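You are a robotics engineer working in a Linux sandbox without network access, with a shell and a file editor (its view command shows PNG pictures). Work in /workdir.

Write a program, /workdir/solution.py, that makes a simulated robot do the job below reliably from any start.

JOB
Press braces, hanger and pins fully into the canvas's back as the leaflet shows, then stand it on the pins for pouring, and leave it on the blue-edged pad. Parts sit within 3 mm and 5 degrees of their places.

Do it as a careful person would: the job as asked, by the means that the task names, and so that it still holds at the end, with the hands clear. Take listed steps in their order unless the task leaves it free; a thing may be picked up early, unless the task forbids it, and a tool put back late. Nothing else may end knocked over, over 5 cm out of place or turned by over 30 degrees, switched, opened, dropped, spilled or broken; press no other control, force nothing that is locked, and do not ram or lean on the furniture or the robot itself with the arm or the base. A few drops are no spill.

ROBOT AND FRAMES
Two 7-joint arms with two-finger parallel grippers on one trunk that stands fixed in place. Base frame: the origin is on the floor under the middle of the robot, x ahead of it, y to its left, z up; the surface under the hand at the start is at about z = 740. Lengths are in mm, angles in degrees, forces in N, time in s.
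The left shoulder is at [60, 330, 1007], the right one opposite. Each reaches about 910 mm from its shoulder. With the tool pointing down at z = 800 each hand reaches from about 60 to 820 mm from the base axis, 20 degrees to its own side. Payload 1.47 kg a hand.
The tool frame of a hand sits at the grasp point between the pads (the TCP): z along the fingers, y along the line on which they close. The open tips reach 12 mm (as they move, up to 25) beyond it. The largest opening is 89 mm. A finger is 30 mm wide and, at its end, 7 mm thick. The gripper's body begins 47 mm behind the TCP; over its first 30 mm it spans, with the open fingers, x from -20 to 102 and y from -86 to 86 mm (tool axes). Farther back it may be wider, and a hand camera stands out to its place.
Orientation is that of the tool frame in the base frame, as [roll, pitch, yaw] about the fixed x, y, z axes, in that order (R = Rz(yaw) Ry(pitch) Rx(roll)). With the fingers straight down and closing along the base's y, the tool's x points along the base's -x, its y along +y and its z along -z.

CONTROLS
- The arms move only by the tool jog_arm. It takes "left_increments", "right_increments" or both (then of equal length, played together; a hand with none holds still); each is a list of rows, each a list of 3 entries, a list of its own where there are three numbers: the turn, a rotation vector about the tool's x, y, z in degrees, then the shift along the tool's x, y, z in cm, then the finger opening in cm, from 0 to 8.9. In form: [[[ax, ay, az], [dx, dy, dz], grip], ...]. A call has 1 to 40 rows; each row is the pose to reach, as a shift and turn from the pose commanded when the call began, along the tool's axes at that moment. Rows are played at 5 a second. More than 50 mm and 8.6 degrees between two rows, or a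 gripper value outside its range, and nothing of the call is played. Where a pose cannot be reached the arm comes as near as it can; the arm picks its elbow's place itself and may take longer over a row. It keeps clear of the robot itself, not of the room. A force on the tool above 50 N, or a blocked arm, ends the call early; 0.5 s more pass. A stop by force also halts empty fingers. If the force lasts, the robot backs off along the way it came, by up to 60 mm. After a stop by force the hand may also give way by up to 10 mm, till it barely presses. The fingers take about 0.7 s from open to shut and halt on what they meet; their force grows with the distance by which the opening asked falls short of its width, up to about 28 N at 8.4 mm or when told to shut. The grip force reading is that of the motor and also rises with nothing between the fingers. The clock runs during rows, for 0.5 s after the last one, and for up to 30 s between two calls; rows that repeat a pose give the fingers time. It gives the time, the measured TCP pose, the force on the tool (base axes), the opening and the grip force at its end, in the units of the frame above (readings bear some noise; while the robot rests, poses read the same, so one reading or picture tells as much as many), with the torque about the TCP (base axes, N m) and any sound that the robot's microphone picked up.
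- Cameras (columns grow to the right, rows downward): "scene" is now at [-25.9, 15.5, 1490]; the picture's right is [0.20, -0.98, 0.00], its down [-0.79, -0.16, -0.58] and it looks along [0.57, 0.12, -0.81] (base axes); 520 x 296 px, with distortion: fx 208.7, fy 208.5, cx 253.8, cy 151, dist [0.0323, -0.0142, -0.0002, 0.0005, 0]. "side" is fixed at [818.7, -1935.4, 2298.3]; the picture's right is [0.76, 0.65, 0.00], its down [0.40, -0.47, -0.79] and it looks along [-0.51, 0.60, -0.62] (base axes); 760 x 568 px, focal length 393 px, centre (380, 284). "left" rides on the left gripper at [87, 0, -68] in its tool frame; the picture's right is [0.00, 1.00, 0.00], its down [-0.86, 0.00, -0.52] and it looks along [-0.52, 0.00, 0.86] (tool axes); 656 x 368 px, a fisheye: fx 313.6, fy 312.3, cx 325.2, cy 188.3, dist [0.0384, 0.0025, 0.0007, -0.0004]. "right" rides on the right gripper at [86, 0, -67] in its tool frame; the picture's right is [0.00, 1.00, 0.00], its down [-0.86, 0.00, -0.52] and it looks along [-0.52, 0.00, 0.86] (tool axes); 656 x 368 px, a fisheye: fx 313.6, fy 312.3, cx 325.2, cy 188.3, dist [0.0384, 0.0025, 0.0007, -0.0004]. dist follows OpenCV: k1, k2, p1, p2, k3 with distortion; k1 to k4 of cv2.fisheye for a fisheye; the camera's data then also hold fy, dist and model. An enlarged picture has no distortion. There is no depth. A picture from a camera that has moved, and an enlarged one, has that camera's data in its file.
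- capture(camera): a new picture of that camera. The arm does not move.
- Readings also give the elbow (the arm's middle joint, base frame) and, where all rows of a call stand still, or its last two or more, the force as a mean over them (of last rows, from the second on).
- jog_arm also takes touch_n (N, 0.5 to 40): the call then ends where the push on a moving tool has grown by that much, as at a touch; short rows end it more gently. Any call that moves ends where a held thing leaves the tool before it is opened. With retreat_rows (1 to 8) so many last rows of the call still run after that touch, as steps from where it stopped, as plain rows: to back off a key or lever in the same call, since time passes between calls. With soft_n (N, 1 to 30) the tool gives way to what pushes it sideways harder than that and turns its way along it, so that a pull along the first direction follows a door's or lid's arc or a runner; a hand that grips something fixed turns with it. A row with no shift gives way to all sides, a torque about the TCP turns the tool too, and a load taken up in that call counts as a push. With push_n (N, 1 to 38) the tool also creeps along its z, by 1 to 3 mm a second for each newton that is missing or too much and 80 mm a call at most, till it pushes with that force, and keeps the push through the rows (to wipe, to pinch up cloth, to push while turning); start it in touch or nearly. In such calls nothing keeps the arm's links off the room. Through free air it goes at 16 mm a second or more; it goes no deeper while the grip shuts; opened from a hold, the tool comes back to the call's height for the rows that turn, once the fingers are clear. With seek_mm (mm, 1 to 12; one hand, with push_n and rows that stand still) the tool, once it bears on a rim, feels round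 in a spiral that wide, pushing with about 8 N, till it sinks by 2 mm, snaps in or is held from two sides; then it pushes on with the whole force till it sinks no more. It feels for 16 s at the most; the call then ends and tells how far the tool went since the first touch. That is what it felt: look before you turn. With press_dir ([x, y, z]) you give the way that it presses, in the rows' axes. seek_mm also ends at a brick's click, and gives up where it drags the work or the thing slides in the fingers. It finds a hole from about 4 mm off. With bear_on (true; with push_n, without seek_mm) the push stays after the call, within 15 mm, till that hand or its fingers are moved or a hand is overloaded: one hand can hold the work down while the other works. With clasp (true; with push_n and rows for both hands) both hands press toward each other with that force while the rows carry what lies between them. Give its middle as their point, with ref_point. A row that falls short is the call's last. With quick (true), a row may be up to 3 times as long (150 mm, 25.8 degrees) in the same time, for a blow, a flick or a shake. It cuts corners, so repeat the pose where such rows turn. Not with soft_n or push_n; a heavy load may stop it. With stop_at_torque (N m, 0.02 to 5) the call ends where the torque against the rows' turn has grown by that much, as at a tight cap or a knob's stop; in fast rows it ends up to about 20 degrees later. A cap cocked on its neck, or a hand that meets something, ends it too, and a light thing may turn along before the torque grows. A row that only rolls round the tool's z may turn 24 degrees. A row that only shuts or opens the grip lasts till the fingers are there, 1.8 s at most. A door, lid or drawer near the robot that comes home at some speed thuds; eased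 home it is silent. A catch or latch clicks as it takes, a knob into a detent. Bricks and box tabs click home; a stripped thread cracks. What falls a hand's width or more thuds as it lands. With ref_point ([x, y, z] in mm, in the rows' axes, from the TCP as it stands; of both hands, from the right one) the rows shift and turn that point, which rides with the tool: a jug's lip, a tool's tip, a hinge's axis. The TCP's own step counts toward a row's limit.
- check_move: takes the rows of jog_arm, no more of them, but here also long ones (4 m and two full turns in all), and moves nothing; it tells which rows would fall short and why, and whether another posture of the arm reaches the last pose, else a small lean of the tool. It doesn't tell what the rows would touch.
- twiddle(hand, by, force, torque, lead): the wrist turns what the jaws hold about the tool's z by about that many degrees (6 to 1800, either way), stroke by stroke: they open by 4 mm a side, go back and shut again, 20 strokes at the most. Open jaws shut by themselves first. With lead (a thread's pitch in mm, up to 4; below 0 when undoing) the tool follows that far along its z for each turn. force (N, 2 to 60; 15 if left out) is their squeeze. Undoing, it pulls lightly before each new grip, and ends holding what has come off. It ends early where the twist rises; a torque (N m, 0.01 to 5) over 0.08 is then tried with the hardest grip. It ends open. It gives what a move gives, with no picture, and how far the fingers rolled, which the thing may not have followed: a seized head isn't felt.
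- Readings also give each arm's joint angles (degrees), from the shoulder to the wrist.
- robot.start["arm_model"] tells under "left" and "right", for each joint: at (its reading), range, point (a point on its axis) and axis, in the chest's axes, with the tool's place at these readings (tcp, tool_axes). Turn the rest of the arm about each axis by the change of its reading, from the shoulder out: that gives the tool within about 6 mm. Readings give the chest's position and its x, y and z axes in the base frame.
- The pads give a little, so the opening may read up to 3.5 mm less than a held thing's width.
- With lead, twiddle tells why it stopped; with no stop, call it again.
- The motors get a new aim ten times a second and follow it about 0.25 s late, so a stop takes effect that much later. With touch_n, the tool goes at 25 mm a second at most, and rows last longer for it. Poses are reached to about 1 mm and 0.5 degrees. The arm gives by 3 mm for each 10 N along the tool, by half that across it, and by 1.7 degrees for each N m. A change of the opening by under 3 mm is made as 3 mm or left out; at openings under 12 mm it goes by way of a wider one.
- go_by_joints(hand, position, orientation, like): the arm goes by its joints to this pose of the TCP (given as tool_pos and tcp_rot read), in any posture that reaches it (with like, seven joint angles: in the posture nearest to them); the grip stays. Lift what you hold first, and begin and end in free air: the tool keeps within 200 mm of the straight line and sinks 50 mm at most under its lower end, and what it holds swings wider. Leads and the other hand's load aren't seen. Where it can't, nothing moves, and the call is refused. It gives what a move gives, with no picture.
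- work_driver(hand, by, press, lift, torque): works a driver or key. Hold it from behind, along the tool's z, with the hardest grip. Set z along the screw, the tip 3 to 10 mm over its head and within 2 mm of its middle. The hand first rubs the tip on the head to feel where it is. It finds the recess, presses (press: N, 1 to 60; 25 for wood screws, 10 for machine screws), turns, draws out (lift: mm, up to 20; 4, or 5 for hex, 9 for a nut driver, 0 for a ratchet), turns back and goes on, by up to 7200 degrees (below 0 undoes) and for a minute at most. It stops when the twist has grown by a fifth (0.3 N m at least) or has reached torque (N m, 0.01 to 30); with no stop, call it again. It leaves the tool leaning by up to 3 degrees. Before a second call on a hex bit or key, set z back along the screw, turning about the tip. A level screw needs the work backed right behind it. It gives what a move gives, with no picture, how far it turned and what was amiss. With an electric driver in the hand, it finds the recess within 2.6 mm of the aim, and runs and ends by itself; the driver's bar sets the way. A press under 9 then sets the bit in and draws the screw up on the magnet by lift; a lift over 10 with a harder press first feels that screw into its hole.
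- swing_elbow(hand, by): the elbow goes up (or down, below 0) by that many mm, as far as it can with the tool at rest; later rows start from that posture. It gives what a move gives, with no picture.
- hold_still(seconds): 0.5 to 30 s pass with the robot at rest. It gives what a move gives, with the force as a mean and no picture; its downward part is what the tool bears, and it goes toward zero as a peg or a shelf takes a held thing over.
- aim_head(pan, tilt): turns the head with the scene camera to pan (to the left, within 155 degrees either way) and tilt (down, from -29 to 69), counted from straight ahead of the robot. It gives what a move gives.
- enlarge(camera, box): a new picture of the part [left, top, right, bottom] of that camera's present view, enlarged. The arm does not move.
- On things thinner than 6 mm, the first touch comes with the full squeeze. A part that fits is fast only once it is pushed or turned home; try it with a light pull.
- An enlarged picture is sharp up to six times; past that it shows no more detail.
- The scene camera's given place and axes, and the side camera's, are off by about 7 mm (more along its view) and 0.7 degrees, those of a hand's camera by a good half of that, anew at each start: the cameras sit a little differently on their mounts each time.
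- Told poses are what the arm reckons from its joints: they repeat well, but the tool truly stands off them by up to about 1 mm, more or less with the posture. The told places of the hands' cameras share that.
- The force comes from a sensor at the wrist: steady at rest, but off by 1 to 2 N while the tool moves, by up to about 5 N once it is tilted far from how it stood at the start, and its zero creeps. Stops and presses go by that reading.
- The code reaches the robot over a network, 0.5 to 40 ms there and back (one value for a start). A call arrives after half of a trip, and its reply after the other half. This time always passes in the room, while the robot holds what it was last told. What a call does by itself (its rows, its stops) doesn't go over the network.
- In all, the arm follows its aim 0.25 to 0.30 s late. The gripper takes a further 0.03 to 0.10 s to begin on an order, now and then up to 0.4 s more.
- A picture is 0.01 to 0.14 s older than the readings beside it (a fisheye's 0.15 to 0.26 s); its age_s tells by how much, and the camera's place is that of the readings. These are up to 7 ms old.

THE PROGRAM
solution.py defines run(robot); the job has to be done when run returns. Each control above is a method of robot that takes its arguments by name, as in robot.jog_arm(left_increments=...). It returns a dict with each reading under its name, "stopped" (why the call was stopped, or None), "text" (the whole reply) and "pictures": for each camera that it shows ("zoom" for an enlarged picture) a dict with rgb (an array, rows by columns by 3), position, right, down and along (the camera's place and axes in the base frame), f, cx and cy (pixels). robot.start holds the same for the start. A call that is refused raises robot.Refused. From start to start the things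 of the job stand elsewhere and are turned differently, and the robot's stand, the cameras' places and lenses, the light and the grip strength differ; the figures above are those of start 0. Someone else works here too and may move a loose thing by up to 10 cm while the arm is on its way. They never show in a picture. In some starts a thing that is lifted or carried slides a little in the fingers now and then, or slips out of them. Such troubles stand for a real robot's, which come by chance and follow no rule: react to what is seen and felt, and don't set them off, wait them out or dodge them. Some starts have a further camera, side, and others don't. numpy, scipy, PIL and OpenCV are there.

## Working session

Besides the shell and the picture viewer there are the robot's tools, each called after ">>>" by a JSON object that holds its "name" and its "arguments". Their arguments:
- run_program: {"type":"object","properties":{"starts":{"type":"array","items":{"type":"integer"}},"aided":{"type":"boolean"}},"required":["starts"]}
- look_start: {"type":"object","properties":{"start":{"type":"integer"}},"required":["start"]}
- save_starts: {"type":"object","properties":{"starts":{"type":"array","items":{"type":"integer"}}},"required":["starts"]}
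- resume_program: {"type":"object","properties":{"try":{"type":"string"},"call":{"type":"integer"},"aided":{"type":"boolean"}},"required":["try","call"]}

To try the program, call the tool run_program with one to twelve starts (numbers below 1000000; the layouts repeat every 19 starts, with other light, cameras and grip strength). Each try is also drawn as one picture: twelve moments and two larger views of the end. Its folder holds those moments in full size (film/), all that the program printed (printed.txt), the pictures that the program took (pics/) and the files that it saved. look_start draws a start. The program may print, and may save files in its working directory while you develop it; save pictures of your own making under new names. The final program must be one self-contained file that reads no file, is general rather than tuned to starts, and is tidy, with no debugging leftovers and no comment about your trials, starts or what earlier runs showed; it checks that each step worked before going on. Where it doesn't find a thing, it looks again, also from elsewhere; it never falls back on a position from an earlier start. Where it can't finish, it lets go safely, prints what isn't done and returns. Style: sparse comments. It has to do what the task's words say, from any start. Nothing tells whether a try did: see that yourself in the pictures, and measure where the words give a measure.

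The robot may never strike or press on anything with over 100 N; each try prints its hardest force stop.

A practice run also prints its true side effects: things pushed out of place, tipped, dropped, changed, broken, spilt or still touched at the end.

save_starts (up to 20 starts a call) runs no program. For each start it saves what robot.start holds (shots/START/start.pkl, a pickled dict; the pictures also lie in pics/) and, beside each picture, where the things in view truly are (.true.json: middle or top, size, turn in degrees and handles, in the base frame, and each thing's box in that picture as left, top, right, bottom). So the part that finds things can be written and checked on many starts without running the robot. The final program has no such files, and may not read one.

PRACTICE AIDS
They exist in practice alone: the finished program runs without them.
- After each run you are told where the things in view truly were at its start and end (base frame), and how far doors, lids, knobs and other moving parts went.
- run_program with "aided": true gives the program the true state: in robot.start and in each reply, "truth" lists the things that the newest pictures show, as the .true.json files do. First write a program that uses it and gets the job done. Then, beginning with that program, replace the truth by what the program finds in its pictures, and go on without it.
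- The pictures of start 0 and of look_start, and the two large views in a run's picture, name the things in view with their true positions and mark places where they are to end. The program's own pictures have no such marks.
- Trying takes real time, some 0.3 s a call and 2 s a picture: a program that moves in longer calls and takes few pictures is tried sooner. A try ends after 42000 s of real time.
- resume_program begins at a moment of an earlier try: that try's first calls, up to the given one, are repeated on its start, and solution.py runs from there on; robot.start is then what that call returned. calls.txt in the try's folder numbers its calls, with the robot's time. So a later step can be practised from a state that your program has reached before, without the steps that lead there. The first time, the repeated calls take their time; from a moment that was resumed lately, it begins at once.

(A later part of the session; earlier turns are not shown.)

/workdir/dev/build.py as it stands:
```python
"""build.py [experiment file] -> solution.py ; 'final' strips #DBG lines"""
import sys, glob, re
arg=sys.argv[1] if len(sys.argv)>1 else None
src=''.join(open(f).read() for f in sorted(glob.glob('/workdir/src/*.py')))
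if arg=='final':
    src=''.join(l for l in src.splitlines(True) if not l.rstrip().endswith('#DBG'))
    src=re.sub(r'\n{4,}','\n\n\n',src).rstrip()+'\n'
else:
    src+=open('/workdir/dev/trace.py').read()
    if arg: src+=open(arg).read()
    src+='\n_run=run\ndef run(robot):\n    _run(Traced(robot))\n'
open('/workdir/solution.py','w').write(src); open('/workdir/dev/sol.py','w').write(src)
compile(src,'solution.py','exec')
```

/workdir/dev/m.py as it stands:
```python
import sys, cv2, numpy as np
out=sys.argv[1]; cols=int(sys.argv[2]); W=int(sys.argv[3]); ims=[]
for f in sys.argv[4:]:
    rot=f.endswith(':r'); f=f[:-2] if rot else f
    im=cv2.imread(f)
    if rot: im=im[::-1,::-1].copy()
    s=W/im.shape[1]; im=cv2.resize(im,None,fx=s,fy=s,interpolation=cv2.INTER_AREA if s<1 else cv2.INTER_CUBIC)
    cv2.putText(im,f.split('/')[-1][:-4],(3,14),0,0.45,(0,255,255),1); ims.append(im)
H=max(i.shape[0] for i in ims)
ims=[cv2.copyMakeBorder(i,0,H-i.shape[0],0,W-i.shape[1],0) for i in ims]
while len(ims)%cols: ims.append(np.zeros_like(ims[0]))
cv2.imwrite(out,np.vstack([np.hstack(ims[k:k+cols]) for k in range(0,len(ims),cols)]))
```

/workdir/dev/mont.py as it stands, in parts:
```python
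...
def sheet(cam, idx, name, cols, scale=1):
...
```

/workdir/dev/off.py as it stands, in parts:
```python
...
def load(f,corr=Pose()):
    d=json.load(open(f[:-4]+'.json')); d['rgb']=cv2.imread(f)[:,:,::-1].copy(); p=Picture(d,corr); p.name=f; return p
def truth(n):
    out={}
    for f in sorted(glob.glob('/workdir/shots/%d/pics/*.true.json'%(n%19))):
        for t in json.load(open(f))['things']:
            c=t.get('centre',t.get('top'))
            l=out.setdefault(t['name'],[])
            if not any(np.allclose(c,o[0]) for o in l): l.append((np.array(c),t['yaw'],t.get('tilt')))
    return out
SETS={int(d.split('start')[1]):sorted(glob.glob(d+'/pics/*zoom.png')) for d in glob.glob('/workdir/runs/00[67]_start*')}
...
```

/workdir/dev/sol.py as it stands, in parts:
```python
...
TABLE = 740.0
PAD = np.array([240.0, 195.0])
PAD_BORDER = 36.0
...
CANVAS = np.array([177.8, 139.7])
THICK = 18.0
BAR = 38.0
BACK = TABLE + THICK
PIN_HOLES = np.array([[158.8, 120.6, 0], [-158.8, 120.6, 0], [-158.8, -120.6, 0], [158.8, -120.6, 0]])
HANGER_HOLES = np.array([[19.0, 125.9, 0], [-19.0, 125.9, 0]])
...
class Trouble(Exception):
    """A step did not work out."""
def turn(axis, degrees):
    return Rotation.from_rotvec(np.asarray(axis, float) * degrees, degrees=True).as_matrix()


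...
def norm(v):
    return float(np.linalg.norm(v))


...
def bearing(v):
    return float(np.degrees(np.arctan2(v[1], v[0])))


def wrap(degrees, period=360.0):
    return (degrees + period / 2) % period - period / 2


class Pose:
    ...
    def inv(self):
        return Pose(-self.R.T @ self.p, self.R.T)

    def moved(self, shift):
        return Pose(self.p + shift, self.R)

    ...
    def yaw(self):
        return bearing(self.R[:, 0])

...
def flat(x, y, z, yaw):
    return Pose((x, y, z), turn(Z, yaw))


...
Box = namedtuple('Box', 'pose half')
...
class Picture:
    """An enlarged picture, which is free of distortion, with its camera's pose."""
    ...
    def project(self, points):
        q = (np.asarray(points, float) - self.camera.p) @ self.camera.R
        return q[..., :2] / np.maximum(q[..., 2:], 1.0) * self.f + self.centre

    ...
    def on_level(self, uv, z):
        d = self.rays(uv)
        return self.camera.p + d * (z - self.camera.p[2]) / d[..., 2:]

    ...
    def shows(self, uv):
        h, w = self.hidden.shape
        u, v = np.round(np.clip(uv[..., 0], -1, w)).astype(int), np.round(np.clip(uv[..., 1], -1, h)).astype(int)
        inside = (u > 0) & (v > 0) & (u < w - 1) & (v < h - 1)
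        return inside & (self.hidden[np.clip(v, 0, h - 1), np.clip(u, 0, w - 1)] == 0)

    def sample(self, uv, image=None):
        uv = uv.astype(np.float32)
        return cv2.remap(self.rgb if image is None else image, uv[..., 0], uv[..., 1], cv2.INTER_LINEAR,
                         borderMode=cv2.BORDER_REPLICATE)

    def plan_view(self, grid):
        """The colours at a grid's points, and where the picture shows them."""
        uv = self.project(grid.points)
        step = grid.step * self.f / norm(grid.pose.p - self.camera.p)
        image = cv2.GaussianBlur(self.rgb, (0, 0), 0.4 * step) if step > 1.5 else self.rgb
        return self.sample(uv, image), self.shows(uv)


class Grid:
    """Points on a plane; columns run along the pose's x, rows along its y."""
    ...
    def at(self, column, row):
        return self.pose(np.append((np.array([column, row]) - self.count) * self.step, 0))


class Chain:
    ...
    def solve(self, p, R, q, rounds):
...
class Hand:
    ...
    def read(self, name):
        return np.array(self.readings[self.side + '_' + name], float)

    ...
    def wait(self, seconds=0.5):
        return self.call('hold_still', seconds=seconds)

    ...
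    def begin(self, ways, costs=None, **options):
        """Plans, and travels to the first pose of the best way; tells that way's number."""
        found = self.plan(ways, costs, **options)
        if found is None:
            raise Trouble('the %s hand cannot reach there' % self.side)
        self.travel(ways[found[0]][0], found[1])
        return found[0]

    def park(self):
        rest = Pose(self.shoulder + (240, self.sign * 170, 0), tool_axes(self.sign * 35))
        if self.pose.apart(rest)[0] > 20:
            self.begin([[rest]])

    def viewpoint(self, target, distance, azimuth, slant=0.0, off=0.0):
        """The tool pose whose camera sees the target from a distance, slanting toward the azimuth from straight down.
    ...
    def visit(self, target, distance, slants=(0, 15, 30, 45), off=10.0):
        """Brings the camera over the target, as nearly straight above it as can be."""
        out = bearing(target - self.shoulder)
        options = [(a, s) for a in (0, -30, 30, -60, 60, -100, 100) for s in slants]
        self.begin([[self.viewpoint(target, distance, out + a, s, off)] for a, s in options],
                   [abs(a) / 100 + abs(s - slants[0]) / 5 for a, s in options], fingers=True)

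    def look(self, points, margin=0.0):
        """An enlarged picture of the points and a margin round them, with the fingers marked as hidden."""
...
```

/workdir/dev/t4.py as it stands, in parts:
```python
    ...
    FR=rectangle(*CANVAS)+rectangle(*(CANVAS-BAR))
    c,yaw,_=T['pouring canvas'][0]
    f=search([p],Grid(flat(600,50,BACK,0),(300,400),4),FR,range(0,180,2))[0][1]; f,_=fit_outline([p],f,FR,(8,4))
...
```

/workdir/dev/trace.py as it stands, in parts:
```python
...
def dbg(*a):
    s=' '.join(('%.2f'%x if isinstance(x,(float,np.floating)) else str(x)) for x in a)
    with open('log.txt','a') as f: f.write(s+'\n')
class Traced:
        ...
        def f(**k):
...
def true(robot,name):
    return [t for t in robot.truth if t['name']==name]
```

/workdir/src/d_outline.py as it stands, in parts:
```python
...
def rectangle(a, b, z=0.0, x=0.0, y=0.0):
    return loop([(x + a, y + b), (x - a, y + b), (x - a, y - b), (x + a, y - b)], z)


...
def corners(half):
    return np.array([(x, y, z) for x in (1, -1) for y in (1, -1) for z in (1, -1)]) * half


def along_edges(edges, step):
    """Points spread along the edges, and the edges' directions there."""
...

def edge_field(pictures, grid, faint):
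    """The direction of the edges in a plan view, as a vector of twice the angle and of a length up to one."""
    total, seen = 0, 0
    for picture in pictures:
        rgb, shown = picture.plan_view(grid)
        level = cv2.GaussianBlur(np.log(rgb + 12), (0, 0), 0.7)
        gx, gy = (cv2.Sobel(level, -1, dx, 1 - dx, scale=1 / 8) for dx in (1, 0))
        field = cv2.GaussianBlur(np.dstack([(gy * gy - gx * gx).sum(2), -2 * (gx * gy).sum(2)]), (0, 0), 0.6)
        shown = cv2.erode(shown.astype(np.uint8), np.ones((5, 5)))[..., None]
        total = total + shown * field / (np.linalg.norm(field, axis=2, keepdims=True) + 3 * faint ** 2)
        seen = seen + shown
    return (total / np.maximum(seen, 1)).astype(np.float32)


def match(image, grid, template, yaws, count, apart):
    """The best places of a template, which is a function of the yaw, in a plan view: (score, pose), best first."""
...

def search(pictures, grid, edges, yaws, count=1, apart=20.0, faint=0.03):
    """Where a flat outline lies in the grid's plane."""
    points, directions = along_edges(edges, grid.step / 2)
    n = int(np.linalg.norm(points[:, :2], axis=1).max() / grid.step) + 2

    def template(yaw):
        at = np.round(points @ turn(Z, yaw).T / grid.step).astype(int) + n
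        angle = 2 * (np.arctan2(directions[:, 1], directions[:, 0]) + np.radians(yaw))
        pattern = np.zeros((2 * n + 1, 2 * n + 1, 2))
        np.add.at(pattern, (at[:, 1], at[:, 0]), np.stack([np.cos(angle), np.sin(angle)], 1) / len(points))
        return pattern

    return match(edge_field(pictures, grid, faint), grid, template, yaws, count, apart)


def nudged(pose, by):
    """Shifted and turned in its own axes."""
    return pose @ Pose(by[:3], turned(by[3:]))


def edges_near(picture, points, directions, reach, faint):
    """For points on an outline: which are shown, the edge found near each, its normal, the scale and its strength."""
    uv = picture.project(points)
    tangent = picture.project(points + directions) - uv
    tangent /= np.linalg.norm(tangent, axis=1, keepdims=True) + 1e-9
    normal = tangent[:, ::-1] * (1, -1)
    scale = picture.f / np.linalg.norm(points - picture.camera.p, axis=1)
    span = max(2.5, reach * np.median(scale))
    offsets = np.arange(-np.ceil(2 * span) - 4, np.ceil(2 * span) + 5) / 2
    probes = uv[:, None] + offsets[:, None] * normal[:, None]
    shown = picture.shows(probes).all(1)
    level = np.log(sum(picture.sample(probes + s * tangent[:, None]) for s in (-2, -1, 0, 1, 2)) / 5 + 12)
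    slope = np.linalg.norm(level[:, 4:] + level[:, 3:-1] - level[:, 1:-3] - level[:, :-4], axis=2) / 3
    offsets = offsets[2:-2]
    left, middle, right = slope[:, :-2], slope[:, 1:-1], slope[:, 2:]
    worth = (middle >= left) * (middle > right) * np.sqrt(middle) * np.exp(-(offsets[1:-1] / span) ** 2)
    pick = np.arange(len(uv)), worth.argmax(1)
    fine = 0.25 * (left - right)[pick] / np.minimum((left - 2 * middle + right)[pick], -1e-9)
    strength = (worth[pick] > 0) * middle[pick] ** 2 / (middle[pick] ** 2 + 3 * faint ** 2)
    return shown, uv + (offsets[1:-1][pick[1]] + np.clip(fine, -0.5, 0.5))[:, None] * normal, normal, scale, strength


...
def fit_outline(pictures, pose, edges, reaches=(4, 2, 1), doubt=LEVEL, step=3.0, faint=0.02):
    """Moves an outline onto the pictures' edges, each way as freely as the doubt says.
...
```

View /workdir/dev/a.png

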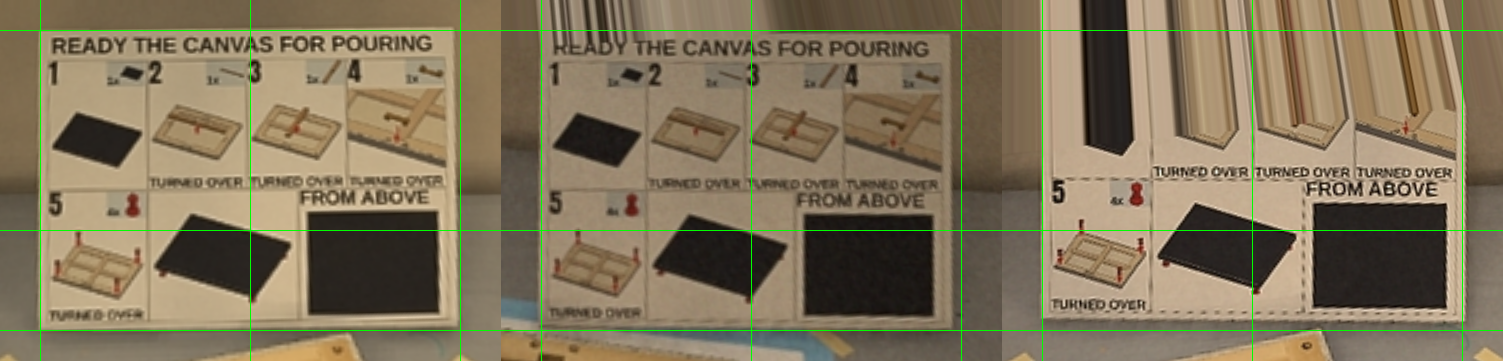

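```bash
cd /workdir && python3 - <<'EOF'
import re
s=open('src/d_outline.py').read()
s=s.replace('''def search(pictures, grid, edges, yaws, count=1, apart=20.0, faint=0.03):
    """Where a flat outline lies in the grid's plane."""
    points, directions = along_edges(edges, grid.step / 2)
    n = int(np.linalg.norm(points[:, :2], axis=1).max() / grid.step) + 2
''','''def search(pictures, grid, edges, yaws, count=1, apart=20.0, faint=0.03, absent=()):
    """Where a flat outline lies in the grid's plane; the absent edges count against a place."""
    points, directions = along_edges(list(edges) + list(absent), grid.step / 2)
    present = len(along_edges(edges, grid.step / 2)[0])
    weights = np.where(np.arange(len(points)) < present, 1, -1)[:, None] / present
    n = int(np.linalg.norm(points[:, :2], axis=1).max() / grid.step) + 2
''')
s=s.replace("np.stack([np.cos(angle), np.sin(angle)], 1) / len(points))","np.stack([np.cos(angle), np.sin(angle)], 1) * weights)")
s=s.replace('''def nudged(pose, by):''','''def search_patch(image, grid, inside, around, radius, yaws, count=1, apart=20.0):
    """Where a plan view is higher inside a shape than around it; both are tests on x and y."""
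    near = Grid(Pose(), radius, grid.step)

    def template(yaw):
        x, y, _ = np.moveaxis(near.points @ turn(Z, yaw), -1, 0)
        plus, minus = inside(x, y), around(x, y) & ~inside(x, y)
        return plus / plus.sum() - minus / minus.sum()

    return match(image.astype(np.float32), grid, template, yaws, count, apart)


def within(a, b):
    return lambda x, y: (np.abs(x) < a) & (np.abs(y) < b)


def nudged(pose, by):''')
s=s.replace('''    level = np.log(sum(picture.sample(probes + s * tangent[:, None]) for s in (-2, -1, 0, 1, 2)) / 5 + 12)
''','''    level = sum(picture.sample(probes + s * tangent[:, None]) for s in (-2, -1, 0, 1, 2)) / 5
    level /= level.mean(1, keepdims=True) + 12
''')
open('src/d_outline.py','w').write(s)
EOF
cat > src/e_sight.py <<'EOF'
FRAME = rectangle(*CANVAS) + rectangle(*(CANVAS - BAR))
RINGS = np.vstack([PIN_HOLES, HANGER_HOLES])
PAD_EDGES = rectangle(*PAD) + rectangle(*(PAD - PAD_BORDER))

# The leaflet leans back from its foot; its largest black drawing is this far along and up the sheet.
SHEET = Pose(R=turn(X, 62))
SHEET_HALF = np.array([210.0, 150.0])
DRAWING, DRAWING_HALF = np.array([123.5, 66.0, 0.0]), np.array([66.5, 52.0])


def brightness(rgb):
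    return np.log(rgb.mean(-1) + 8)


def find_pad(picture):
    grid = Grid(flat(600, 50, TABLE, 0), (400, 500), 5)
    rgb, shown = picture.plan_view(grid)
    blue = np.log(rgb[..., 2] + 12) - np.log(rgb[..., 0] + 12)
    outer, inner = within(*PAD), within(*(PAD - PAD_BORDER))
    return search_patch(np.clip(blue - np.median(blue[shown]), 0, 0.5) * shown, grid,
                        lambda x, y: outer(x, y) & ~inner(x, y), within(*(PAD + 30)), 350, range(0, 180, 3))[0]


def find_leaflet(picture, pad):
    """The pose of the leaflet's foot, which stands behind the pad."""
    grid = Grid(flat(pad.p[0] + 200, pad.p[1], TABLE, -90) @ SHEET @ Pose((0, 70, 0)), (480, 160), 4)
    rgb, shown = picture.plan_view(grid)
    score, drawing = search_patch(-brightness(rgb), grid, within(*DRAWING_HALF), within(*(DRAWING_HALF + 16)), 90, [0])[0]
    middle = picture.on_level(picture.project(drawing.p), TABLE + SHEET(DRAWING)[2])
    edges = SHEET(rectangle(*SHEET_HALF, y=SHEET_HALF[1]) + 3 * rectangle(*DRAWING_HALF, 0, *DRAWING[:2]))
    starts = [Pose(middle - turn(Z, yaw) @ SHEET(DRAWING), turn(Z, yaw)) for yaw in range(-110, -65, 5)]
    foot, _ = max((fit_outline([picture], s, edges, (14, 8, 5), step=10) for s in starts), key=lambda fit: fit[1])
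    return foot if score > 0.5 else None


def find_ring(picture, place, reach):
    """Where in the picture the dark ring round a hole of the canvas is."""
    grid, spot = Grid(Pose(place), reach + 6.5, 0.25), Grid(Pose(), 6.5, 0.25)
    rgb, shown = picture.plan_view(grid)
    if shown.mean() < 0.5:
        return None
    ring = np.abs(np.hypot(spot.x, spot.y) - 4.25) < 0.7
    pattern = cv2.GaussianBlur(-ring.astype(np.float32), (0, 0), 2)
    score = cv2.matchTemplate(np.ascontiguousarray(rgb[..., 0]), pattern, cv2.TM_CCOEFF_NORMED)
    row, column = np.unravel_index(score.argmax(), score.shape)
    inside = 0 < row < len(score) - 1 and 0 < column < len(score) - 1
    if score.max() < 0.55 or not inside or not shown[row:row + len(ring), column:column + len(ring)].all():
        return None
    lines = score[row, column - 1:column + 2], score[row - 1:row + 2, column]
    fine = [0.5 * (a - c) / min(a - 2 * b + c, -1e-9) for a, b, c in lines]
    return picture.project(grid.at(*(spot.count + (column, row) + fine)))


def find_rings(picture, canvas, reach):
    found = [(picture, ring, find_ring(picture, canvas(ring), reach)) for ring in RINGS]
    return [f for f in found if f[2] is not None]


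def fit_rings(sights, canvas):
    def misses(by):
        pose = canvas @ flat(by[0], by[1], 0, by[2])
        return np.concatenate([(p.on_level(uv, BACK) - pose(ring))[:2] for p, ring, uv in sights] + [by / (50, 50, 1)])

    by = least_squares(misses, np.zeros(3), loss='soft_l1', f_scale=0.4).x
    return canvas @ flat(by[0], by[1], 0, by[2])


def fit_camera(sights, canvas):
    """How a hand's camera sits off its told place, and where the canvas is, from rings seen from several sides."""
    def misses(by):
        pose = canvas @ flat(by[6], by[7], 0, by[8])
        for picture, _, _ in sights:
            picture.camera = nudged(picture.told, by[:6])
        return np.concatenate([(p.on_level(uv, BACK) - pose(ring))[:2] for p, ring, uv in sights] +
                              [by[:3] / 12, by[3:6] / 1.5])

    by = least_squares(misses, np.zeros(9), loss='soft_l1', f_scale=0.5).x
    return nudged(Pose(), by[:6]), canvas @ flat(by[6], by[7], 0, by[8]), np.sqrt(np.mean(misses(by)[:-6] ** 2))


EOF
cat > src/f_bench.py <<'EOF'
class Bench:
    """The hands, and what is known of the things on the table."""

    def __init__(self, robot):
        self.robot, self.things = robot, {}
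        readings = dict(robot.start)
        self.left, self.right = (Hand(robot, side, self.things, readings) for side in ('left', 'right'))
        self.pad = self.canvas = None
        self.scene_error = np.zeros(3)
        self.fitted = {}

    def other(self, hand):
        return self.right if hand is self.left else self.left

    def use(self, hand):
        """Takes the other hand out of the way."""
        self.other(hand).park()
        return hand

    def put_canvas(self, pose):
        self.canvas = pose
        self.things['canvas'] = Box(pose @ Pose((0, 0, -THICK / 2)), np.append(CANVAS, THICK / 2))
        for name, box in self.fitted.items():
            self.things[name] = Box(pose @ box.pose, box.half)

    def scene_pictures(self):
        """Pictures from the head with the arms out of the way, first as it stands and then turned about."""
        self.left.park()
        self.right.park()
        self.left.wait()
        for pan in (None, 0, 25, -25):
            if pan is not None:
                self.robot.aim_head(pan=pan, tilt=50)
                self.left.wait()
            picture = Picture(self.robot.enlarge(camera='scene', box=[120, 45, 390, 199])['pictures']['zoom'])
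            picture.camera = picture.camera.moved(-self.scene_error)
            yield picture

    def spot_canvas(self, picture):
        score, pose = search([picture], Grid(flat(600, 50, BACK, 0), (420, 520), 4), FRAME, range(0, 180, 2))[0]
        return fit_outline([picture], pose, FRAME, (8, 4), step=8)[0] if score > 0.5 else None

    def survey(self):
        for picture in self.scene_pictures():
            score, pad = find_pad(picture)
            canvas, leaflet = self.spot_canvas(picture), find_leaflet(picture, pad)
            dbg('pad', score, pad, 'canvas', canvas, 'leaflet', leaflet)  #DBG
            if score > 0.08 and canvas and leaflet:
                break
        else:
            raise Trouble('the pad, the canvas and the leaflet were not all found')
        self.pad = fit_outline([picture], pad, PAD_EDGES, (10, 5), step=10)[0]
        self.put_leaflet(leaflet)
        self.put_canvas(canvas)
        pictures = self.calibrate(self.left)
        if norm(canvas.p - self.canvas.p) < 45:
            self.scene_error = canvas.p - self.canvas.p
        self.put_leaflet(leaflet.moved(-self.scene_error))
        self.pad = fit_outline(pictures, self.pad.moved(-self.scene_error), PAD_EDGES, (14, 7, 3), step=10)[0]
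        self.pad = flat(*self.pad.p, wrap(self.pad.yaw + 90, 180) - 90)

    def put_leaflet(self, foot):
        self.things['leaflet'] = Box(foot @ SHEET @ Pose((0, SHEET_HALF[1], -20)), np.append(SHEET_HALF + 8, 28))

    def see_canvas(self, hand):
        """Finds the canvas, which lies on its face, from above."""
        self.use(hand)
        for attempt in range(3):
            hand.visit(self.canvas.p, 400)
            picture = hand.look(self.canvas(corners(np.append(CANVAS, 0))), 25 + 80 * attempt)
            score, pose = search([picture], Grid(Pose(self.canvas.p), 360, 3), FRAME, range(0, 180, 2))[0]
            pose, _ = fit_outline([picture], pose, FRAME, (6, 3), step=6)
            ways = [(p, find_rings(picture, p, 7)) for p in (pose, pose @ flat(0, 0, 0, 180))]
            pose, sights = max(ways, key=lambda w: len(w[1]) + 0.5 * w[0].R[:, 0] @ self.canvas.R[:, 0])
            dbg('canvas', score, pose, [len(w[1]) for w in ways])  #DBG
            if score > 0.45:
                self.put_canvas(fit_rings(sights, pose) if len(sights) > 1 else pose)
                dbg('   ->', self.canvas, true(self.robot, 'pouring canvas'))  #DBG
                if len(ways[0][1]) != len(ways[1][1]) or 'hanger' in self.fitted:
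                    return picture
            else:
                self.put_canvas(next(filter(None, map(self.spot_canvas, self.scene_pictures())), self.canvas))
        raise Trouble('the canvas was not found')

    def calibrate(self, hand):
        """Learns the camera's seat on the hand from the canvas's rings."""
        for _ in range(3):
            pictures = [self.see_canvas(hand)]
            sights, canvas = find_rings(pictures[0], self.canvas, 7), self.canvas
            near = min(canvas(PIN_HOLES), key=lambda p: abs(norm(p - hand.shoulder) - 560))
            for target, distance, azimuth, slant, margin in (
                    (canvas.p, 330, 80, 0, 220), (near, 170, 80, 0, 25), (near, 170, 0, 30, 25),
                    (near, 170, -80, 0, 25), (canvas.p, 330, -80, 0, 220), (canvas.p, 330, 0, 30, 220)):
                options = [(a, s) for a in (1, 0.75, 0.5, 0.25) for s in (0, 15, 30)]
                hand.begin([[hand.viewpoint(target, distance, bearing(target - hand.shoulder) + a * azimuth, slant + s, 5)]
                            for a, s in options], [3 - 3 * a + s / 15 for a, s in options], fingers=True)
                pictures.append(hand.look(target, margin))
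                sights += find_rings(pictures[-1], canvas, 13)
                hand.correction, canvas, spread = fit_camera(sights, canvas)
                dbg('calibration', len(sights), hand.correction, canvas, spread)  #DBG
            if len(sights) >= 14 and spread < 0.9:
                self.put_canvas(canvas)
                return pictures
            hand.correction = Pose()
        raise Trouble('the %s camera could not be measured' % hand.side)


EOF
cat > dev/exp_cal.py <<'EOF'
def run(robot):
    b=Bench(robot); b.survey(); dbg('PAD',b.pad,b.things['leaflet'].pose,b.scene_error); b.calibrate(b.right)
    dbg(robot.start.get('truth'))
    R=b.right
    for t in [t for t in robot.start['truth'] if t['name'] in('red push pin','sawtooth hanger')][:3]:
        h=np.array(t['centre'],float)
        for a,s in((0,0),(70,35),(-70,35)):
            R.begin([[R.viewpoint(h,170,bearing(h-R.shoulder)+a*k,s+e,10)] for k in (1,.5) for e in (0,15)],[0,1,1,2],fingers=True); R.look(h,35)
    _pickle.dump((b.left.correction.p,b.left.correction.R,R.correction.p,R.correction.R),open('cal.pkl','wb'))
EOF
python3 - <<'EOF'
s=open('/workdir/dev/trace.py').read()
s=s.replace("    return [t for t in robot.truth if t['name']==name]","    return [{k:t[k] for k in('centre','top','yaw','tilt') if k in t} for t in robot.truth or [] if t['name']==name]")
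open('/workdir/dev/trace.py','w').write(s)
EOF
python3 dev/build.py dev/exp_cal.py && cd dev && cat > t5.py <<'EOF'
from off import *
for n in sorted(SETS):
    p=load(SETS[n][0]); T=truth(n); t0=time.time()
    s,pad=find_pad(p); l=find_leaflet(p,pad); e=pad.p-T['blue-edged pad'][0][0]
    print(n,round(s,2),e,pad.yaw,l, (l([0,96.5,0])-e-T['leaflet'][0][0],T['leaflet'][0][1]) if 'leaflet' in T else l.p-pad.p, round(time.time()-t0,1))
EOF
python3 t5.py
```

```text
3 0.27 [  5. -10.   0.] 89.99999999999999 <[925.3 -30.4 740. ] [ -0.    0.  -89.8]> [265.3    9.59  -0.  ] 0.2
5 0.25 [-20.   0.   0.] 89.99999999999999 <[835.   85.4 740. ] [  0.    0.  -87.8]> [199.95 -84.64  -0.  ] 0.3
8 0.3 [5. 0. 0.] 89.99999999999999 <[841.6 263.6 740. ] [ -0.   0. -84.]> [231.56  93.63  -0.  ] 0.2
10 0.26 [-5. 10.  0.] 89.99999999999999 <[900.   45.9 740. ] [  0.   0. -97.]> [200.03  65.89  -0.  ] 0.3
12 0.23 [15. 10.  0.] 92.99999999999999 <[888.2  52.6 740. ] [ -0.   -0.  -94.2]> [268.22  22.61   0.  ] 0.2
13 0.25 [ 0. 15.  0.] 89.99999999999999 <[781. -22. 740.] [  0.    0.  -78.4]> (array([  -9.49,    0.41, -133.  ]), -81.0) 0.2
14 0.23 [10. -5.  0.] 89.99999999999999 <[786.5 114.6 740. ] [ -0.   -0.  -91.7]> (array([  20.99,   -6.3 , -133.  ]), -91.0) 0.3
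16 0.2 [-15. -10.   0.] 89.99999999999999 <[739.9  91.6 740. ] [ -0.    0.  -89.2]> [199.94  81.56  -0.  ] 0.2
18 0.25 [-10.   0.   0.] 89.99999999999999 <[744.5   8.8 740. ] [ -0.    0.  -88.5]> (array([   2.94,    4.37, -133.  ]), -89.0) 0.2
```

>>> {"name": "run_program", "arguments": {"starts": [10,5], "aided": true}}

```text
start 10: the program ran to its end; ended at 190 s after 152 calls; force stops 0; side effects: none; picture: runs/009_start10/film.png
truly, at the start (base frame, mm): blue-edged pad top [705.0, -30.0, 740.0], turned -90.0 degrees; pouring canvas middle [692.0, 13.0, 749.0], turned -93.0 degrees; long brace middle [643.0, 341.0, 765.0], turned -8.0 degrees; short brace middle [635.0, 286.0, 765.0], turned -98.0 degrees; sawtooth hanger middle [559.0, -430.0, 746.0], turned -57.0 degrees; red push pin middle [821.0, -363.0, 750.0], turned -32.0 degrees; red push pin middle [655.0, -488.0, 750.0], turned -24.0 degrees; red push pin middle [779.0, -418.0, 750.0], turned -5.0 degrees; red push pin middle [549.0, -325.0, 750.0], turned -151.0 degrees; pin block middle [692.0, -334.0, 750.0], turned -99.0 degrees; brace rest middle [639.0, 313.0, 750.0], turned -98.0 degrees
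truly, at the end (base frame, mm): blue-edged pad top [705.0, -30.0, 740.0], turned -90.0 degrees; pouring canvas middle [692.0, 13.0, 749.0], turned -93.0 degrees; long brace middle [643.0, 341.0, 765.0], turned -8.0 degrees; short brace middle [635.0, 286.0, 765.0], turned -98.0 degrees; sawtooth hanger middle [559.0, -430.0, 746.0], turned -57.0 degrees; red push pin middle [821.0, -363.0, 750.0], turned -32.0 degrees; red push pin middle [655.0, -488.0, 750.0], turned -24.0 degrees; red push pin middle [779.0, -418.0, 750.0], turned -5.0 degrees; red push pin middle [549.0, -325.0, 750.0], turned -151.0 degrees; pin block middle [692.0, -334.0, 750.0], turned -99.0 degrees

start 5: the program ran to its end; ended at 185 s after 149 calls; force stops 0; side effects: none; picture: runs/009_start5/film.png
truly, at the start (base frame, mm): blue-edged pad top [655.0, 170.0, 740.0], turned -90.0 degrees; pouring canvas middle [699.0, 174.0, 749.0], turned -90.0 degrees; long brace middle [648.0, 516.0, 765.0], turned 15.0 degrees; short brace middle [663.0, 462.0, 765.0], turned -75.0 degrees; sawtooth hanger middle [738.0, -289.0, 746.0], turned -80.0 degrees; red push pin middle [548.0, -229.0, 750.0], turned 141.0 degrees; red push pin middle [758.0, -79.0, 750.0], turned 31.0 degrees; red push pin middle [580.0, -221.0, 750.0], turned -123.0 degrees; red push pin middle [621.0, -255.0, 750.0], turned -33.0 degrees; pin block middle [630.0, -145.0, 750.0], turned -90.0 degrees; brace rest middle [656.0, 489.0, 750.0], turned -75.0 degrees
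truly, at the end (base frame, mm): blue-edged pad top [655.0, 170.0, 740.0], turned -90.0 degrees; pouring canvas middle [699.0, 174.0, 749.0], turned -90.0 degrees; long brace middle [648.0, 516.0, 765.0], turned 15.0 degrees; short brace middle [663.0, 462.0, 765.0], turned -75.0 degrees; sawtooth hanger middle [738.0, -289.0, 746.0], turned -80.0 degrees; red push pin middle [548.0, -229.0, 750.0], turned 141.0 degrees; red push pin middle [758.0, -79.0, 750.0], turned 31.0 degrees; red push pin middle [580.0, -221.0, 750.0], turned -123.0 degrees; red push pin middle [621.0, -255.0, 750.0], turned -33.0 degrees; pin block middle [630.0, -145.0, 750.0], turned -90.0 degrees; leaflet middle [966.0, 83.0, 873.0], turned -90.0 degrees; brace rest middle [656.0, 489.0, 750.0], turned -75.0 degrees
```

```bash
cd /workdir; for d in runs/009*; do echo $d; grep -v '^  #' $d/log.txt | cut -c1-200; done
```

```text
runs/009_start10
pad 0.26 <[700. -20. 740.] [ 0.  0. 90.]> canvas <[688.7  19.9 758. ] [ 0.  -0.  86.5]> leaflet <[899.8  45.7 740. ] [ -0.   0. -97.]>
canvas 0.76 <[684.6  17.7 758. ] [  0.    0.  -93.9]> [2, 4]
   -> <[683.6  18.2 758. ] [  0.    0.  -93.4]> [{'centre': [692.0, 13.0, 749.0], 'yaw': -93.0, 'tilt': 0}]
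calibration 7 <[ 1.2 -3.9 -3.9] [0.6 0.1 0. ]> <[691.6  12.6 758. ] [  0.    0.  -93.3]> 0.07
calibration 8 <[ 1.8 -3.3 -3.5] [ 0.7 -0.   0.2]> <[691.6  12.5 758. ] [  0.    0.  -93.5]> 0.06
calibration 9 <[ 1.4 -4.5 -4.2] [ 0.4 -0.   0.2]> <[691.5  12.9 758. ] [  0.    0.  -93.5]> 0.13
calibration 10 <[ 1.5 -4.1 -4. ] [ 0.5 -0.   0.1]> <[691.5  12.8 758. ] [  0.    0.  -93.5]> 0.14
calibration 14 <[ 1.4 -4.2 -4.3] [0.5 0.  0.2]> <[691.3  12.8 758. ] [  0.    0.  -93.5]> 0.15
calibration 18 <[ 1.3 -4.2 -4.3] [0.5 0.  0.1]> <[691.4  12.8 758. ] [  0.    0.  -93.5]> 0.18
PAD <[705.3 -31.2 740. ] [  0.    0.  -89.5]> <[989.9  27.9 863.1] [ 62.   0. -97.]> [-2.67  7.12  0.  ]
canvas 0.80 <[687.   15.6 758. ] [ -0.   -0.  -93.3]> [4, 6]
   -> <[687.   15.8 758. ] [ -0.   -0.  -93.3]> [{'centre': [692.0, 13.0, 749.0], 'yaw': -93.0, 'tilt': 0}]
calibration 10 <[ 3.1  0.9 -1.6] [ 0.4  0.2 -0. ]> <[692.   12.9 758. ] [ -0.   -0.  -93.2]> 0.12
calibration 11 <[ 3.3  0.8 -1.6] [ 0.4  0.2 -0. ]> <[692.   12.9 758. ] [ -0.   -0.  -93.2]> 0.12
calibration 12 <[ 3.4  0.7 -1.7] [0.4 0.2 0. ]> <[692.  13. 758.] [ -0.   -0.  -93.3]> 0.12
calibration 13 <[ 3.4  0.6 -1.7] [0.4 0.2 0. ]> <[692.  13. 758.] [ -0.   -0.  -93.3]> 0.12
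calibration 19 <[ 3.4  0.6 -1.8] [0.4 0.1 0. ]> <[691.9  12.9 758. ] [ -0.   -0.  -93.3]> 0.15
calibration 24 <[ 3.5  0.6 -1.8] [0.4 0.1 0. ]> <[691.9  13.  758. ] [ -0.   -0.  -93.3]> 0.18
[{'name': 'blue-edged pad', 'top': [705.0, -30.0, 740.0], 'size': [480.0, 390.0], 'yaw': -90.0}, {'name': 'pouring canvas', 'centre': [692.0, 13.0, 749.0], 'size': [356.0, 279.0, 18.0], 'yaw': -93.0, 
runs/009_start5
pad 0.25 <[635. 170. 740.] [ 0.  0. 90.]> canvas <[669.8 168.6 758. ] [-0.  -0.  90.2]> leaflet <[834.9  85.4 740. ] [  0.    0.  -87.8]>
canvas 0.79 <[697.2 175.8 758. ] [ -0.    0.  -89.7]> [2, 4]
   -> <[698.1 176.2 758. ] [ -0.    0.  -89.8]> [{'centre': [699.0, 174.0, 749.0], 'yaw': -90.0, 'tilt': 0}]
calibration 8 <[-0.7 -1.   1.7] [0.3 0.3 0.1]> <[699.5 173.8 758. ] [ -0.    0.  -89.7]> 0.12
calibration 9 <[-0.7 -0.8  1.8] [0.3 0.3 0.1]> <[699.5 173.8 758. ] [ -0.    0.  -89.8]> 0.12
calibration 10 <[-0.9 -0.7  1.8] [0.3 0.3 0.1]> <[699.5 173.8 758. ] [ -0.    0.  -89.7]> 0.11
calibration 11 <[-1.1 -0.9  1.7] [0.2 0.3 0.1]> <[699.4 173.8 758. ] [ -0.    0.  -89.8]> 0.12
calibration 14 <[-1.1 -1.   1.7] [0.2 0.3 0.2]> <[699.4 173.9 758. ] [ -0.    0.  -89.8]> 0.12
calibration 18 <[-1.2 -0.9  1.7] [0.3 0.4 0.1]> <[699.4 174.  758. ] [ -0.    0.  -89.7]> 0.19
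PAD <[661.2 169.6 740. ] [  0.    0.  -89.9]> <[952.5  94.3 863.1] [ 62.    0.  -87.8]> [-29.6   -5.39  -0.  ]
canvas 0.79 <[707.3 173.2 758. ] [ -0.   -0.  -89.7]> [4, 6]
   -> <[707.2 173.2 758. ] [ -0.   -0.  -89.7]> [{'centre': [699.0, 174.0, 749.0], 'yaw': -90.0, 'tilt': 0}]
calibration 10 <[-4.5  5.4 -2.3] [-0.   0.  -0.3]> <[700.8 173.5 758. ] [ -0.   -0.  -89.4]> 0.11
calibration 11 <[-5.7  6.  -2.4] [-0.   0.1  0.1]> <[699.8 173.3 758. ] [ -0.   -0.  -89.8]> 0.11
calibration 12 <[-5.7  6.9 -2.3] [0.  0.1 0. ]> <[699.9 173.  758. ] [ -0.   -0.  -89.7]> 0.11
calibration 13 <[-6.2  6.5 -2.4] [-0.   0.1  0.1]> <[699.5 173.2 758. ] [ -0.   -0.  -89.7]> 0.16
calibration 17 <[-6.2  6.4 -2.5] [-0.   0.1 -0. ]> <[699.3 173.3 758. ] [ -0.   -0.  -89.7]> 0.16
calibration 22 <[-6.1  6.5 -2.5] [-0.1  0.1 -0. ]> <[699.2 173.3 758. ] [ -0.   -0.  -89.6]> 0.23
[{'name': 'blue-edged pad', 'top': [655.0, 170.0, 740.0], 'size': [480.0, 390.0], 'yaw': -90.0}, {'name': 'pouring canvas', 'centre': [699.0, 174.0, 749.0], 'size': [356.0, 279.0, 18.0], 'yaw': -90.0,
```

```bash
cd /workdir && python3 dev/m.py dev/a.png 6 300 $(ls runs/009_start10/pics/*zoom.png | tail -9) $(ls runs/009_start5/pics/*zoom.png | tail -9)
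```

```text
(no output)
```

View /workdir/dev/a.png

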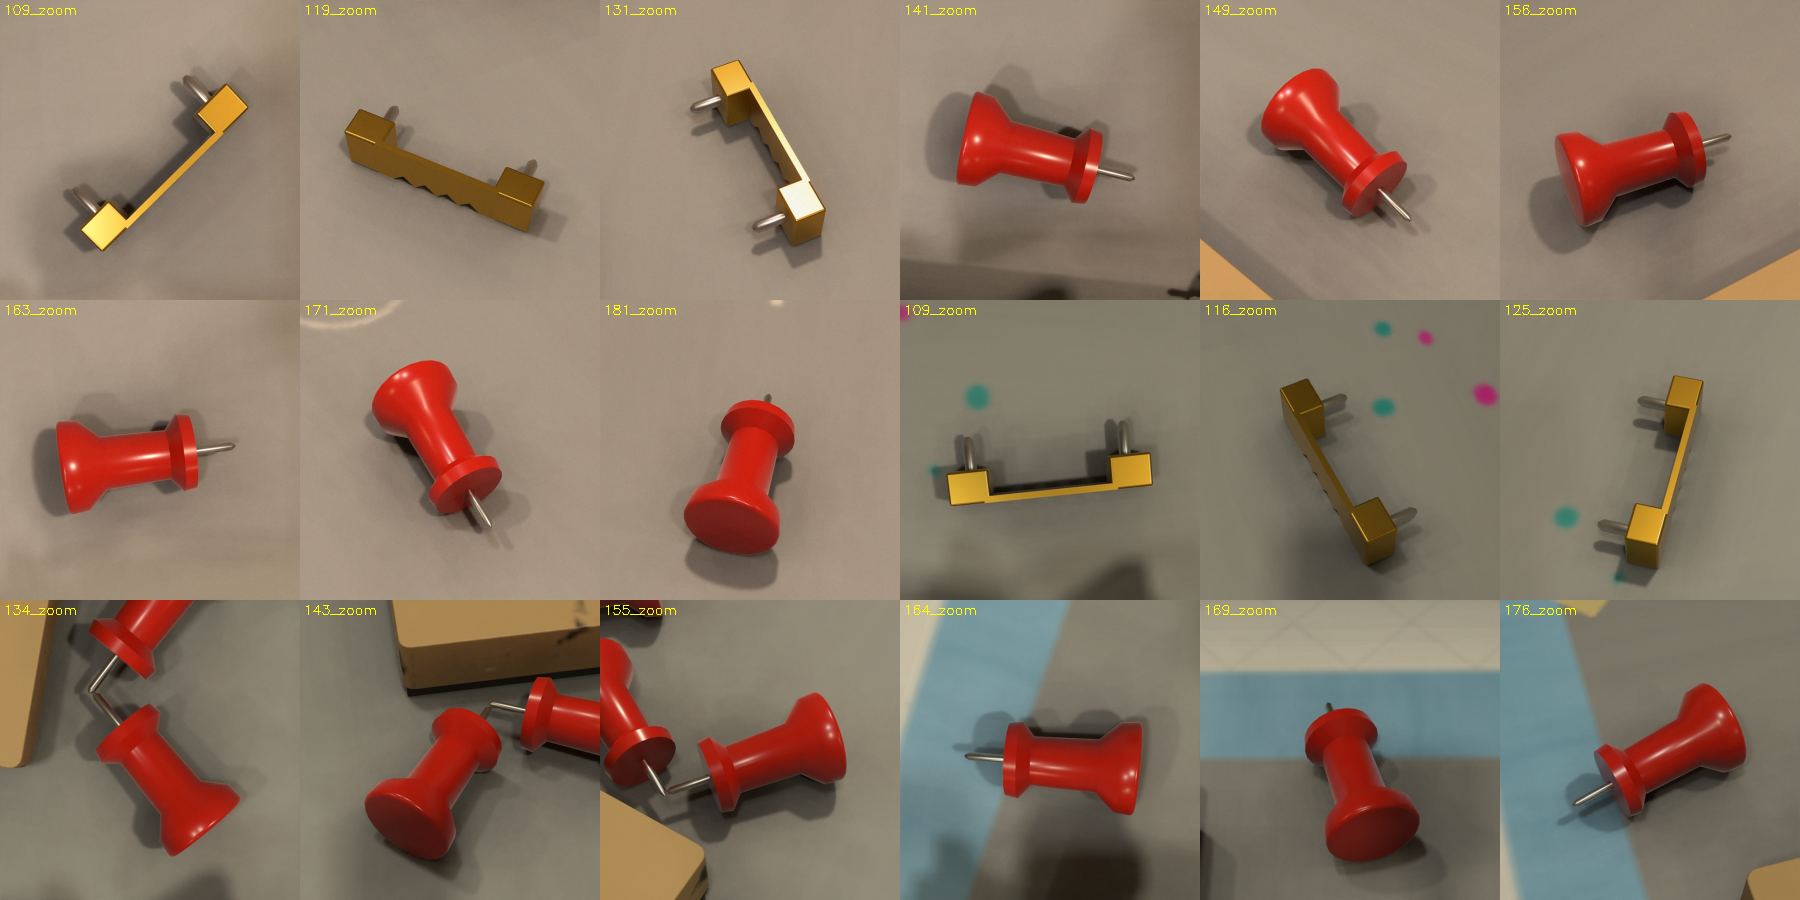

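```bash
cd /workdir && cat > src/e_sight_pin.py <<'EOF'
# A pin's frame: origin under its flange, z toward its head. The profile gives radius and height.
PIN_PROFILE = np.array([(0, 0), (9.25, 0), (9.25, 3), (5.75, 5.5), (6.15, 22), (11.25, 28), (11.25, 32), (10.3, 33), (0, 33)])
PIN_HEIGHT, NEEDLE = 33.0, 10.0


def redness(rgb):
    return (rgb[..., 0] - rgb[..., 1] - rgb[..., 2]) / (rgb[..., 0] + rgb[..., 1] + 25)


def off_pin(points):
    """How far points in a pin's frame lie outside its body."""
    q = np.stack([np.hypot(points[..., 0], points[..., 1]), points[..., 2]], -1)[..., None, :]
    a, step = PIN_PROFILE[:-1], np.diff(PIN_PROFILE, axis=0)
    share = np.clip(((q - a) * step).sum(-1) / (step ** 2).sum(1), 0, 1)
    distance = np.linalg.norm(q - a - share[..., None] * step, axis=-1).min(-1)
    inside = q[..., 0, 0] < np.interp(q[..., 0, 1], PIN_PROFILE[1:-1, 1], PIN_PROFILE[1:-1, 0], left=-1, right=-1)
    return np.where(inside, -distance, distance)


def red_rays(picture, place, radius, count=130):
    """Lines of sight along the rims of red things near a place."""
    red = cv2.GaussianBlur(redness(picture.rgb), (0, 0), 1.0)
    rims, _ = cv2.findContours((red > 0.14).astype(np.uint8), cv2.RETR_EXTERNAL, cv2.CHAIN_APPROX_NONE)
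    scale = picture.f / norm(place - picture.camera.p)
    rims = [r[:, 0] for r in rims if len(r) > 25 * scale]
    if not rims:
        return np.zeros((0, 3))
    uv = np.vstack(rims).astype(float)
    tangent = np.vstack([np.roll(r, -3, 0) - np.roll(r, 3, 0) for r in rims]) + 1e-6
    keep = np.flatnonzero(np.linalg.norm(uv - picture.project(place), axis=1) < radius * scale)
    if not len(keep):
        return np.zeros((0, 3))
    keep = keep[::-(-len(keep) // count)]
    uv, tangent = uv[keep], tangent[keep]
    outward = tangent[:, ::-1] * (-1, 1) / np.linalg.norm(tangent, axis=1, keepdims=True)
    offsets = np.linspace(-4, 4, 17)
    probes = uv[:, None] + offsets[:, None] * outward[:, None]
    rgb = picture.sample(probes)
    contrast = rgb[:, :1] - rgb[:, -1:]
    share = np.clip(((rgb - rgb[:, -1:]) * contrast).sum(2) / ((contrast ** 2).sum(2) + 1e-6), 0, 1)
    rays = picture.rays(uv + (8.5 * share.mean(1) - 4.25)[:, None] * outward)[picture.shows(probes).all(1)]
    return rays / np.linalg.norm(rays, axis=1, keepdims=True)


def pin_misses(pin, eyes, rays):
    """By how much each line of sight misses the pin's rim."""
    eyes, rays = pin.inv()(eyes), rays @ pin.R
    depth = ((Z * PIN_HEIGHT / 2 - eyes) * rays).sum(1)
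    for span in (20, 2.5, 0.3):
        depths = depth[:, None] + np.linspace(-span, span, 17)
        off = off_pin(eyes[:, None] + depths[..., None] * rays[:, None])
        depth = depths[np.arange(len(rays)), off.argmin(1)]
    return off.min(1), eyes + depth[:, None] * rays


def fit_pin(pictures, starts, doubt, radius=34.0):
    """Fits a pin to the red rims in the pictures; tells its pose, and how much of its own rim was met, in mm."""
    middle = starts[0](Z * PIN_HEIGHT / 2)
    rays = [red_rays(p, middle, radius) for p in pictures]
    eyes = np.vstack([np.tile(p.camera.p, (len(r), 1)) for p, r in zip(pictures, rays)])
    rays, doubt, fits = np.vstack(rays), np.array(doubt, float), []
    if len(rays) < 15:
        return starts[0], 0.0
    centre = Pose(Z * PIN_HEIGHT / 2)
    for start in starts:
        by = np.zeros(6)
        for reach in (5, 5, 3, 3, 2, 1.5, 1, 1, 0.6, 0.6, 0.4, 0.4):
            pin = nudged(start @ centre, by) @ centre.inv()
            miss, touch = pin_misses(pin, eyes, rays)
            touch = pin(touch)
            near = [(nudged(start @ centre, by + 0.05 * d) @ centre.inv()).inv()(touch) for d in np.eye(6)]
            J = (off_pin(np.array(near)) - miss).T / 0.05
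            w = 1 / (1 + (miss / reach) ** 2) ** 2 / reach ** 2
            by = by - np.linalg.solve(J.T * w @ J + np.diag(doubt ** -2), J.T * w @ miss + by / doubt ** 2)
        pin = nudged(start @ centre, by) @ centre.inv()
        fits.append((pin, float(np.mean(np.abs(pin_misses(pin, eyes, rays)[0]) < 0.5))))
    return max(fits, key=lambda fit: fit[1])


def lying_pin(middle, yaw, tilt=86.0):
    """A pin with its head toward the yaw."""
    return Pose(middle, turn(Z, yaw) @ turn(Y, tilt)) @ Pose(-Z * PIN_HEIGHT / 2)


EOF
python3 dev/build.py dev/exp_cal.py && cd dev && cat > t6.py <<'EOF'
from off import *
import pickle
data=[]
for n,idx in ((10,(0,1)),(5,(0,1))):
    d='/workdir/runs/009_start%d/'%n; c=pickle.load(open(d+'cal.pkl','rb')); corr=Pose(c[2],c[3])
    fs=sorted(glob.glob(d+'pics/*zoom.png'))[-6:]; T=truth(n)['red push pin']
    for k in idx:
        P=[load(f,corr) for f in fs[3*k:3*k+3]]; t0=time.time()
        pin,s=fit_pin(P,[lying_pin(T[k][0],y) for y in range(0,360,60)],(10,10,10,30,30,0.01))
        print(n,T[k],pin(Z*11.5),bearing(pin.R[:,2]),np.degrees(np.arccos(pin.R[2,2])),s,time.time()-t0)
        rays=[red_rays(p,pin(Z*16),30,300) for p in P]
        data.append((P,pin,rays))
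def res(x):
    a=x[:12]
    sol.PIN_PROFILE=np.array([(0,0),(a[0],0),(a[0],a[1]),(a[2],a[3]),(a[4],a[5]),(a[6],a[7]),(a[8],a[9]),(a[10],a[11]),(0,a[11])])
    out=[];k=12
    for P,pin,rays in data:
        q=nudged(pin,np.r_[x[k:k+5],0]); k+=5
        for p,r in zip(P,rays):
            out.append(pin_misses(q,np.tile(p.camera.p+x[k:k+3],(len(r),1)),r)[0]); out.append(x[k:k+3]*1.0); k+=3
    return np.concatenate(out)
x=np.r_[9.25,3,5.75,5.5,6.15,22,11.25,28,11.25,32,10.3,33,np.zeros(14*4)]
s=least_squares(res,x,loss='cauchy',f_scale=0.15,diff_step=None,max_nfev=12,x_scale=1.0)
print(s.x[:12],np.median(np.abs(res(s.x)))); print(s.x[12:].reshape(4,14))
EOF
timeout 550 python3 t6.py
```

```text
10 (array([ 821., -363.,  750.]), -32.0, 86) [ 821.29 -362.21  750.18] 73.9214933132961 88.09252747316565 0.5605263157894737 1.4722161293029785
10 (array([ 655., -488.,  750.]), -24.0, 86) [ 655.41 -486.48  749.92] 81.89502359267163 88.73959829072703 0.6685714285714286 1.1725349426269531
5 (array([ 548., -229.,  750.]), 141.0, 86) [ 547.68 -230.71  749.66] -128.42178166937418 88.21645655409465 0.4180327868852459 1.2876734733581543
5 (array([758., -79., 750.]), 31.0, 86) [758.94 -80.34 749.49] -77.10798425486016 84.62737833705225 0.45646437994722955 1.3181345462799072
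[ 8.8   2.57  5.61  5.72  6.15 21.88 10.74 27.08 11.79 37.97 10.06 24.87] 0.037772174339128835
[[ 2.18  0.46  1.79  0.1  -0.83  0.03  1.7  -3.73 -1.77 -0.06  0.06 -1.61  2.66  0.41]
 [ 0.29  0.11 -0.59 -0.04 -0.54 -0.02 -0.69 -3.8   0.34  0.19 -2.25 -0.45 -0.04  0.02]
 [-0.57 -4.52 -4.86 -0.66 -1.22  0.03  6.61 -1.94 -0.39  6.74 -0.01  0.02  6.9   0.02]
 [-0.74 -0.67 -0.92 -2.37 -0.35  0.68  1.89 -0.02  0.01  0.99  0.32 -0.58  2.37 -0.03]]
```

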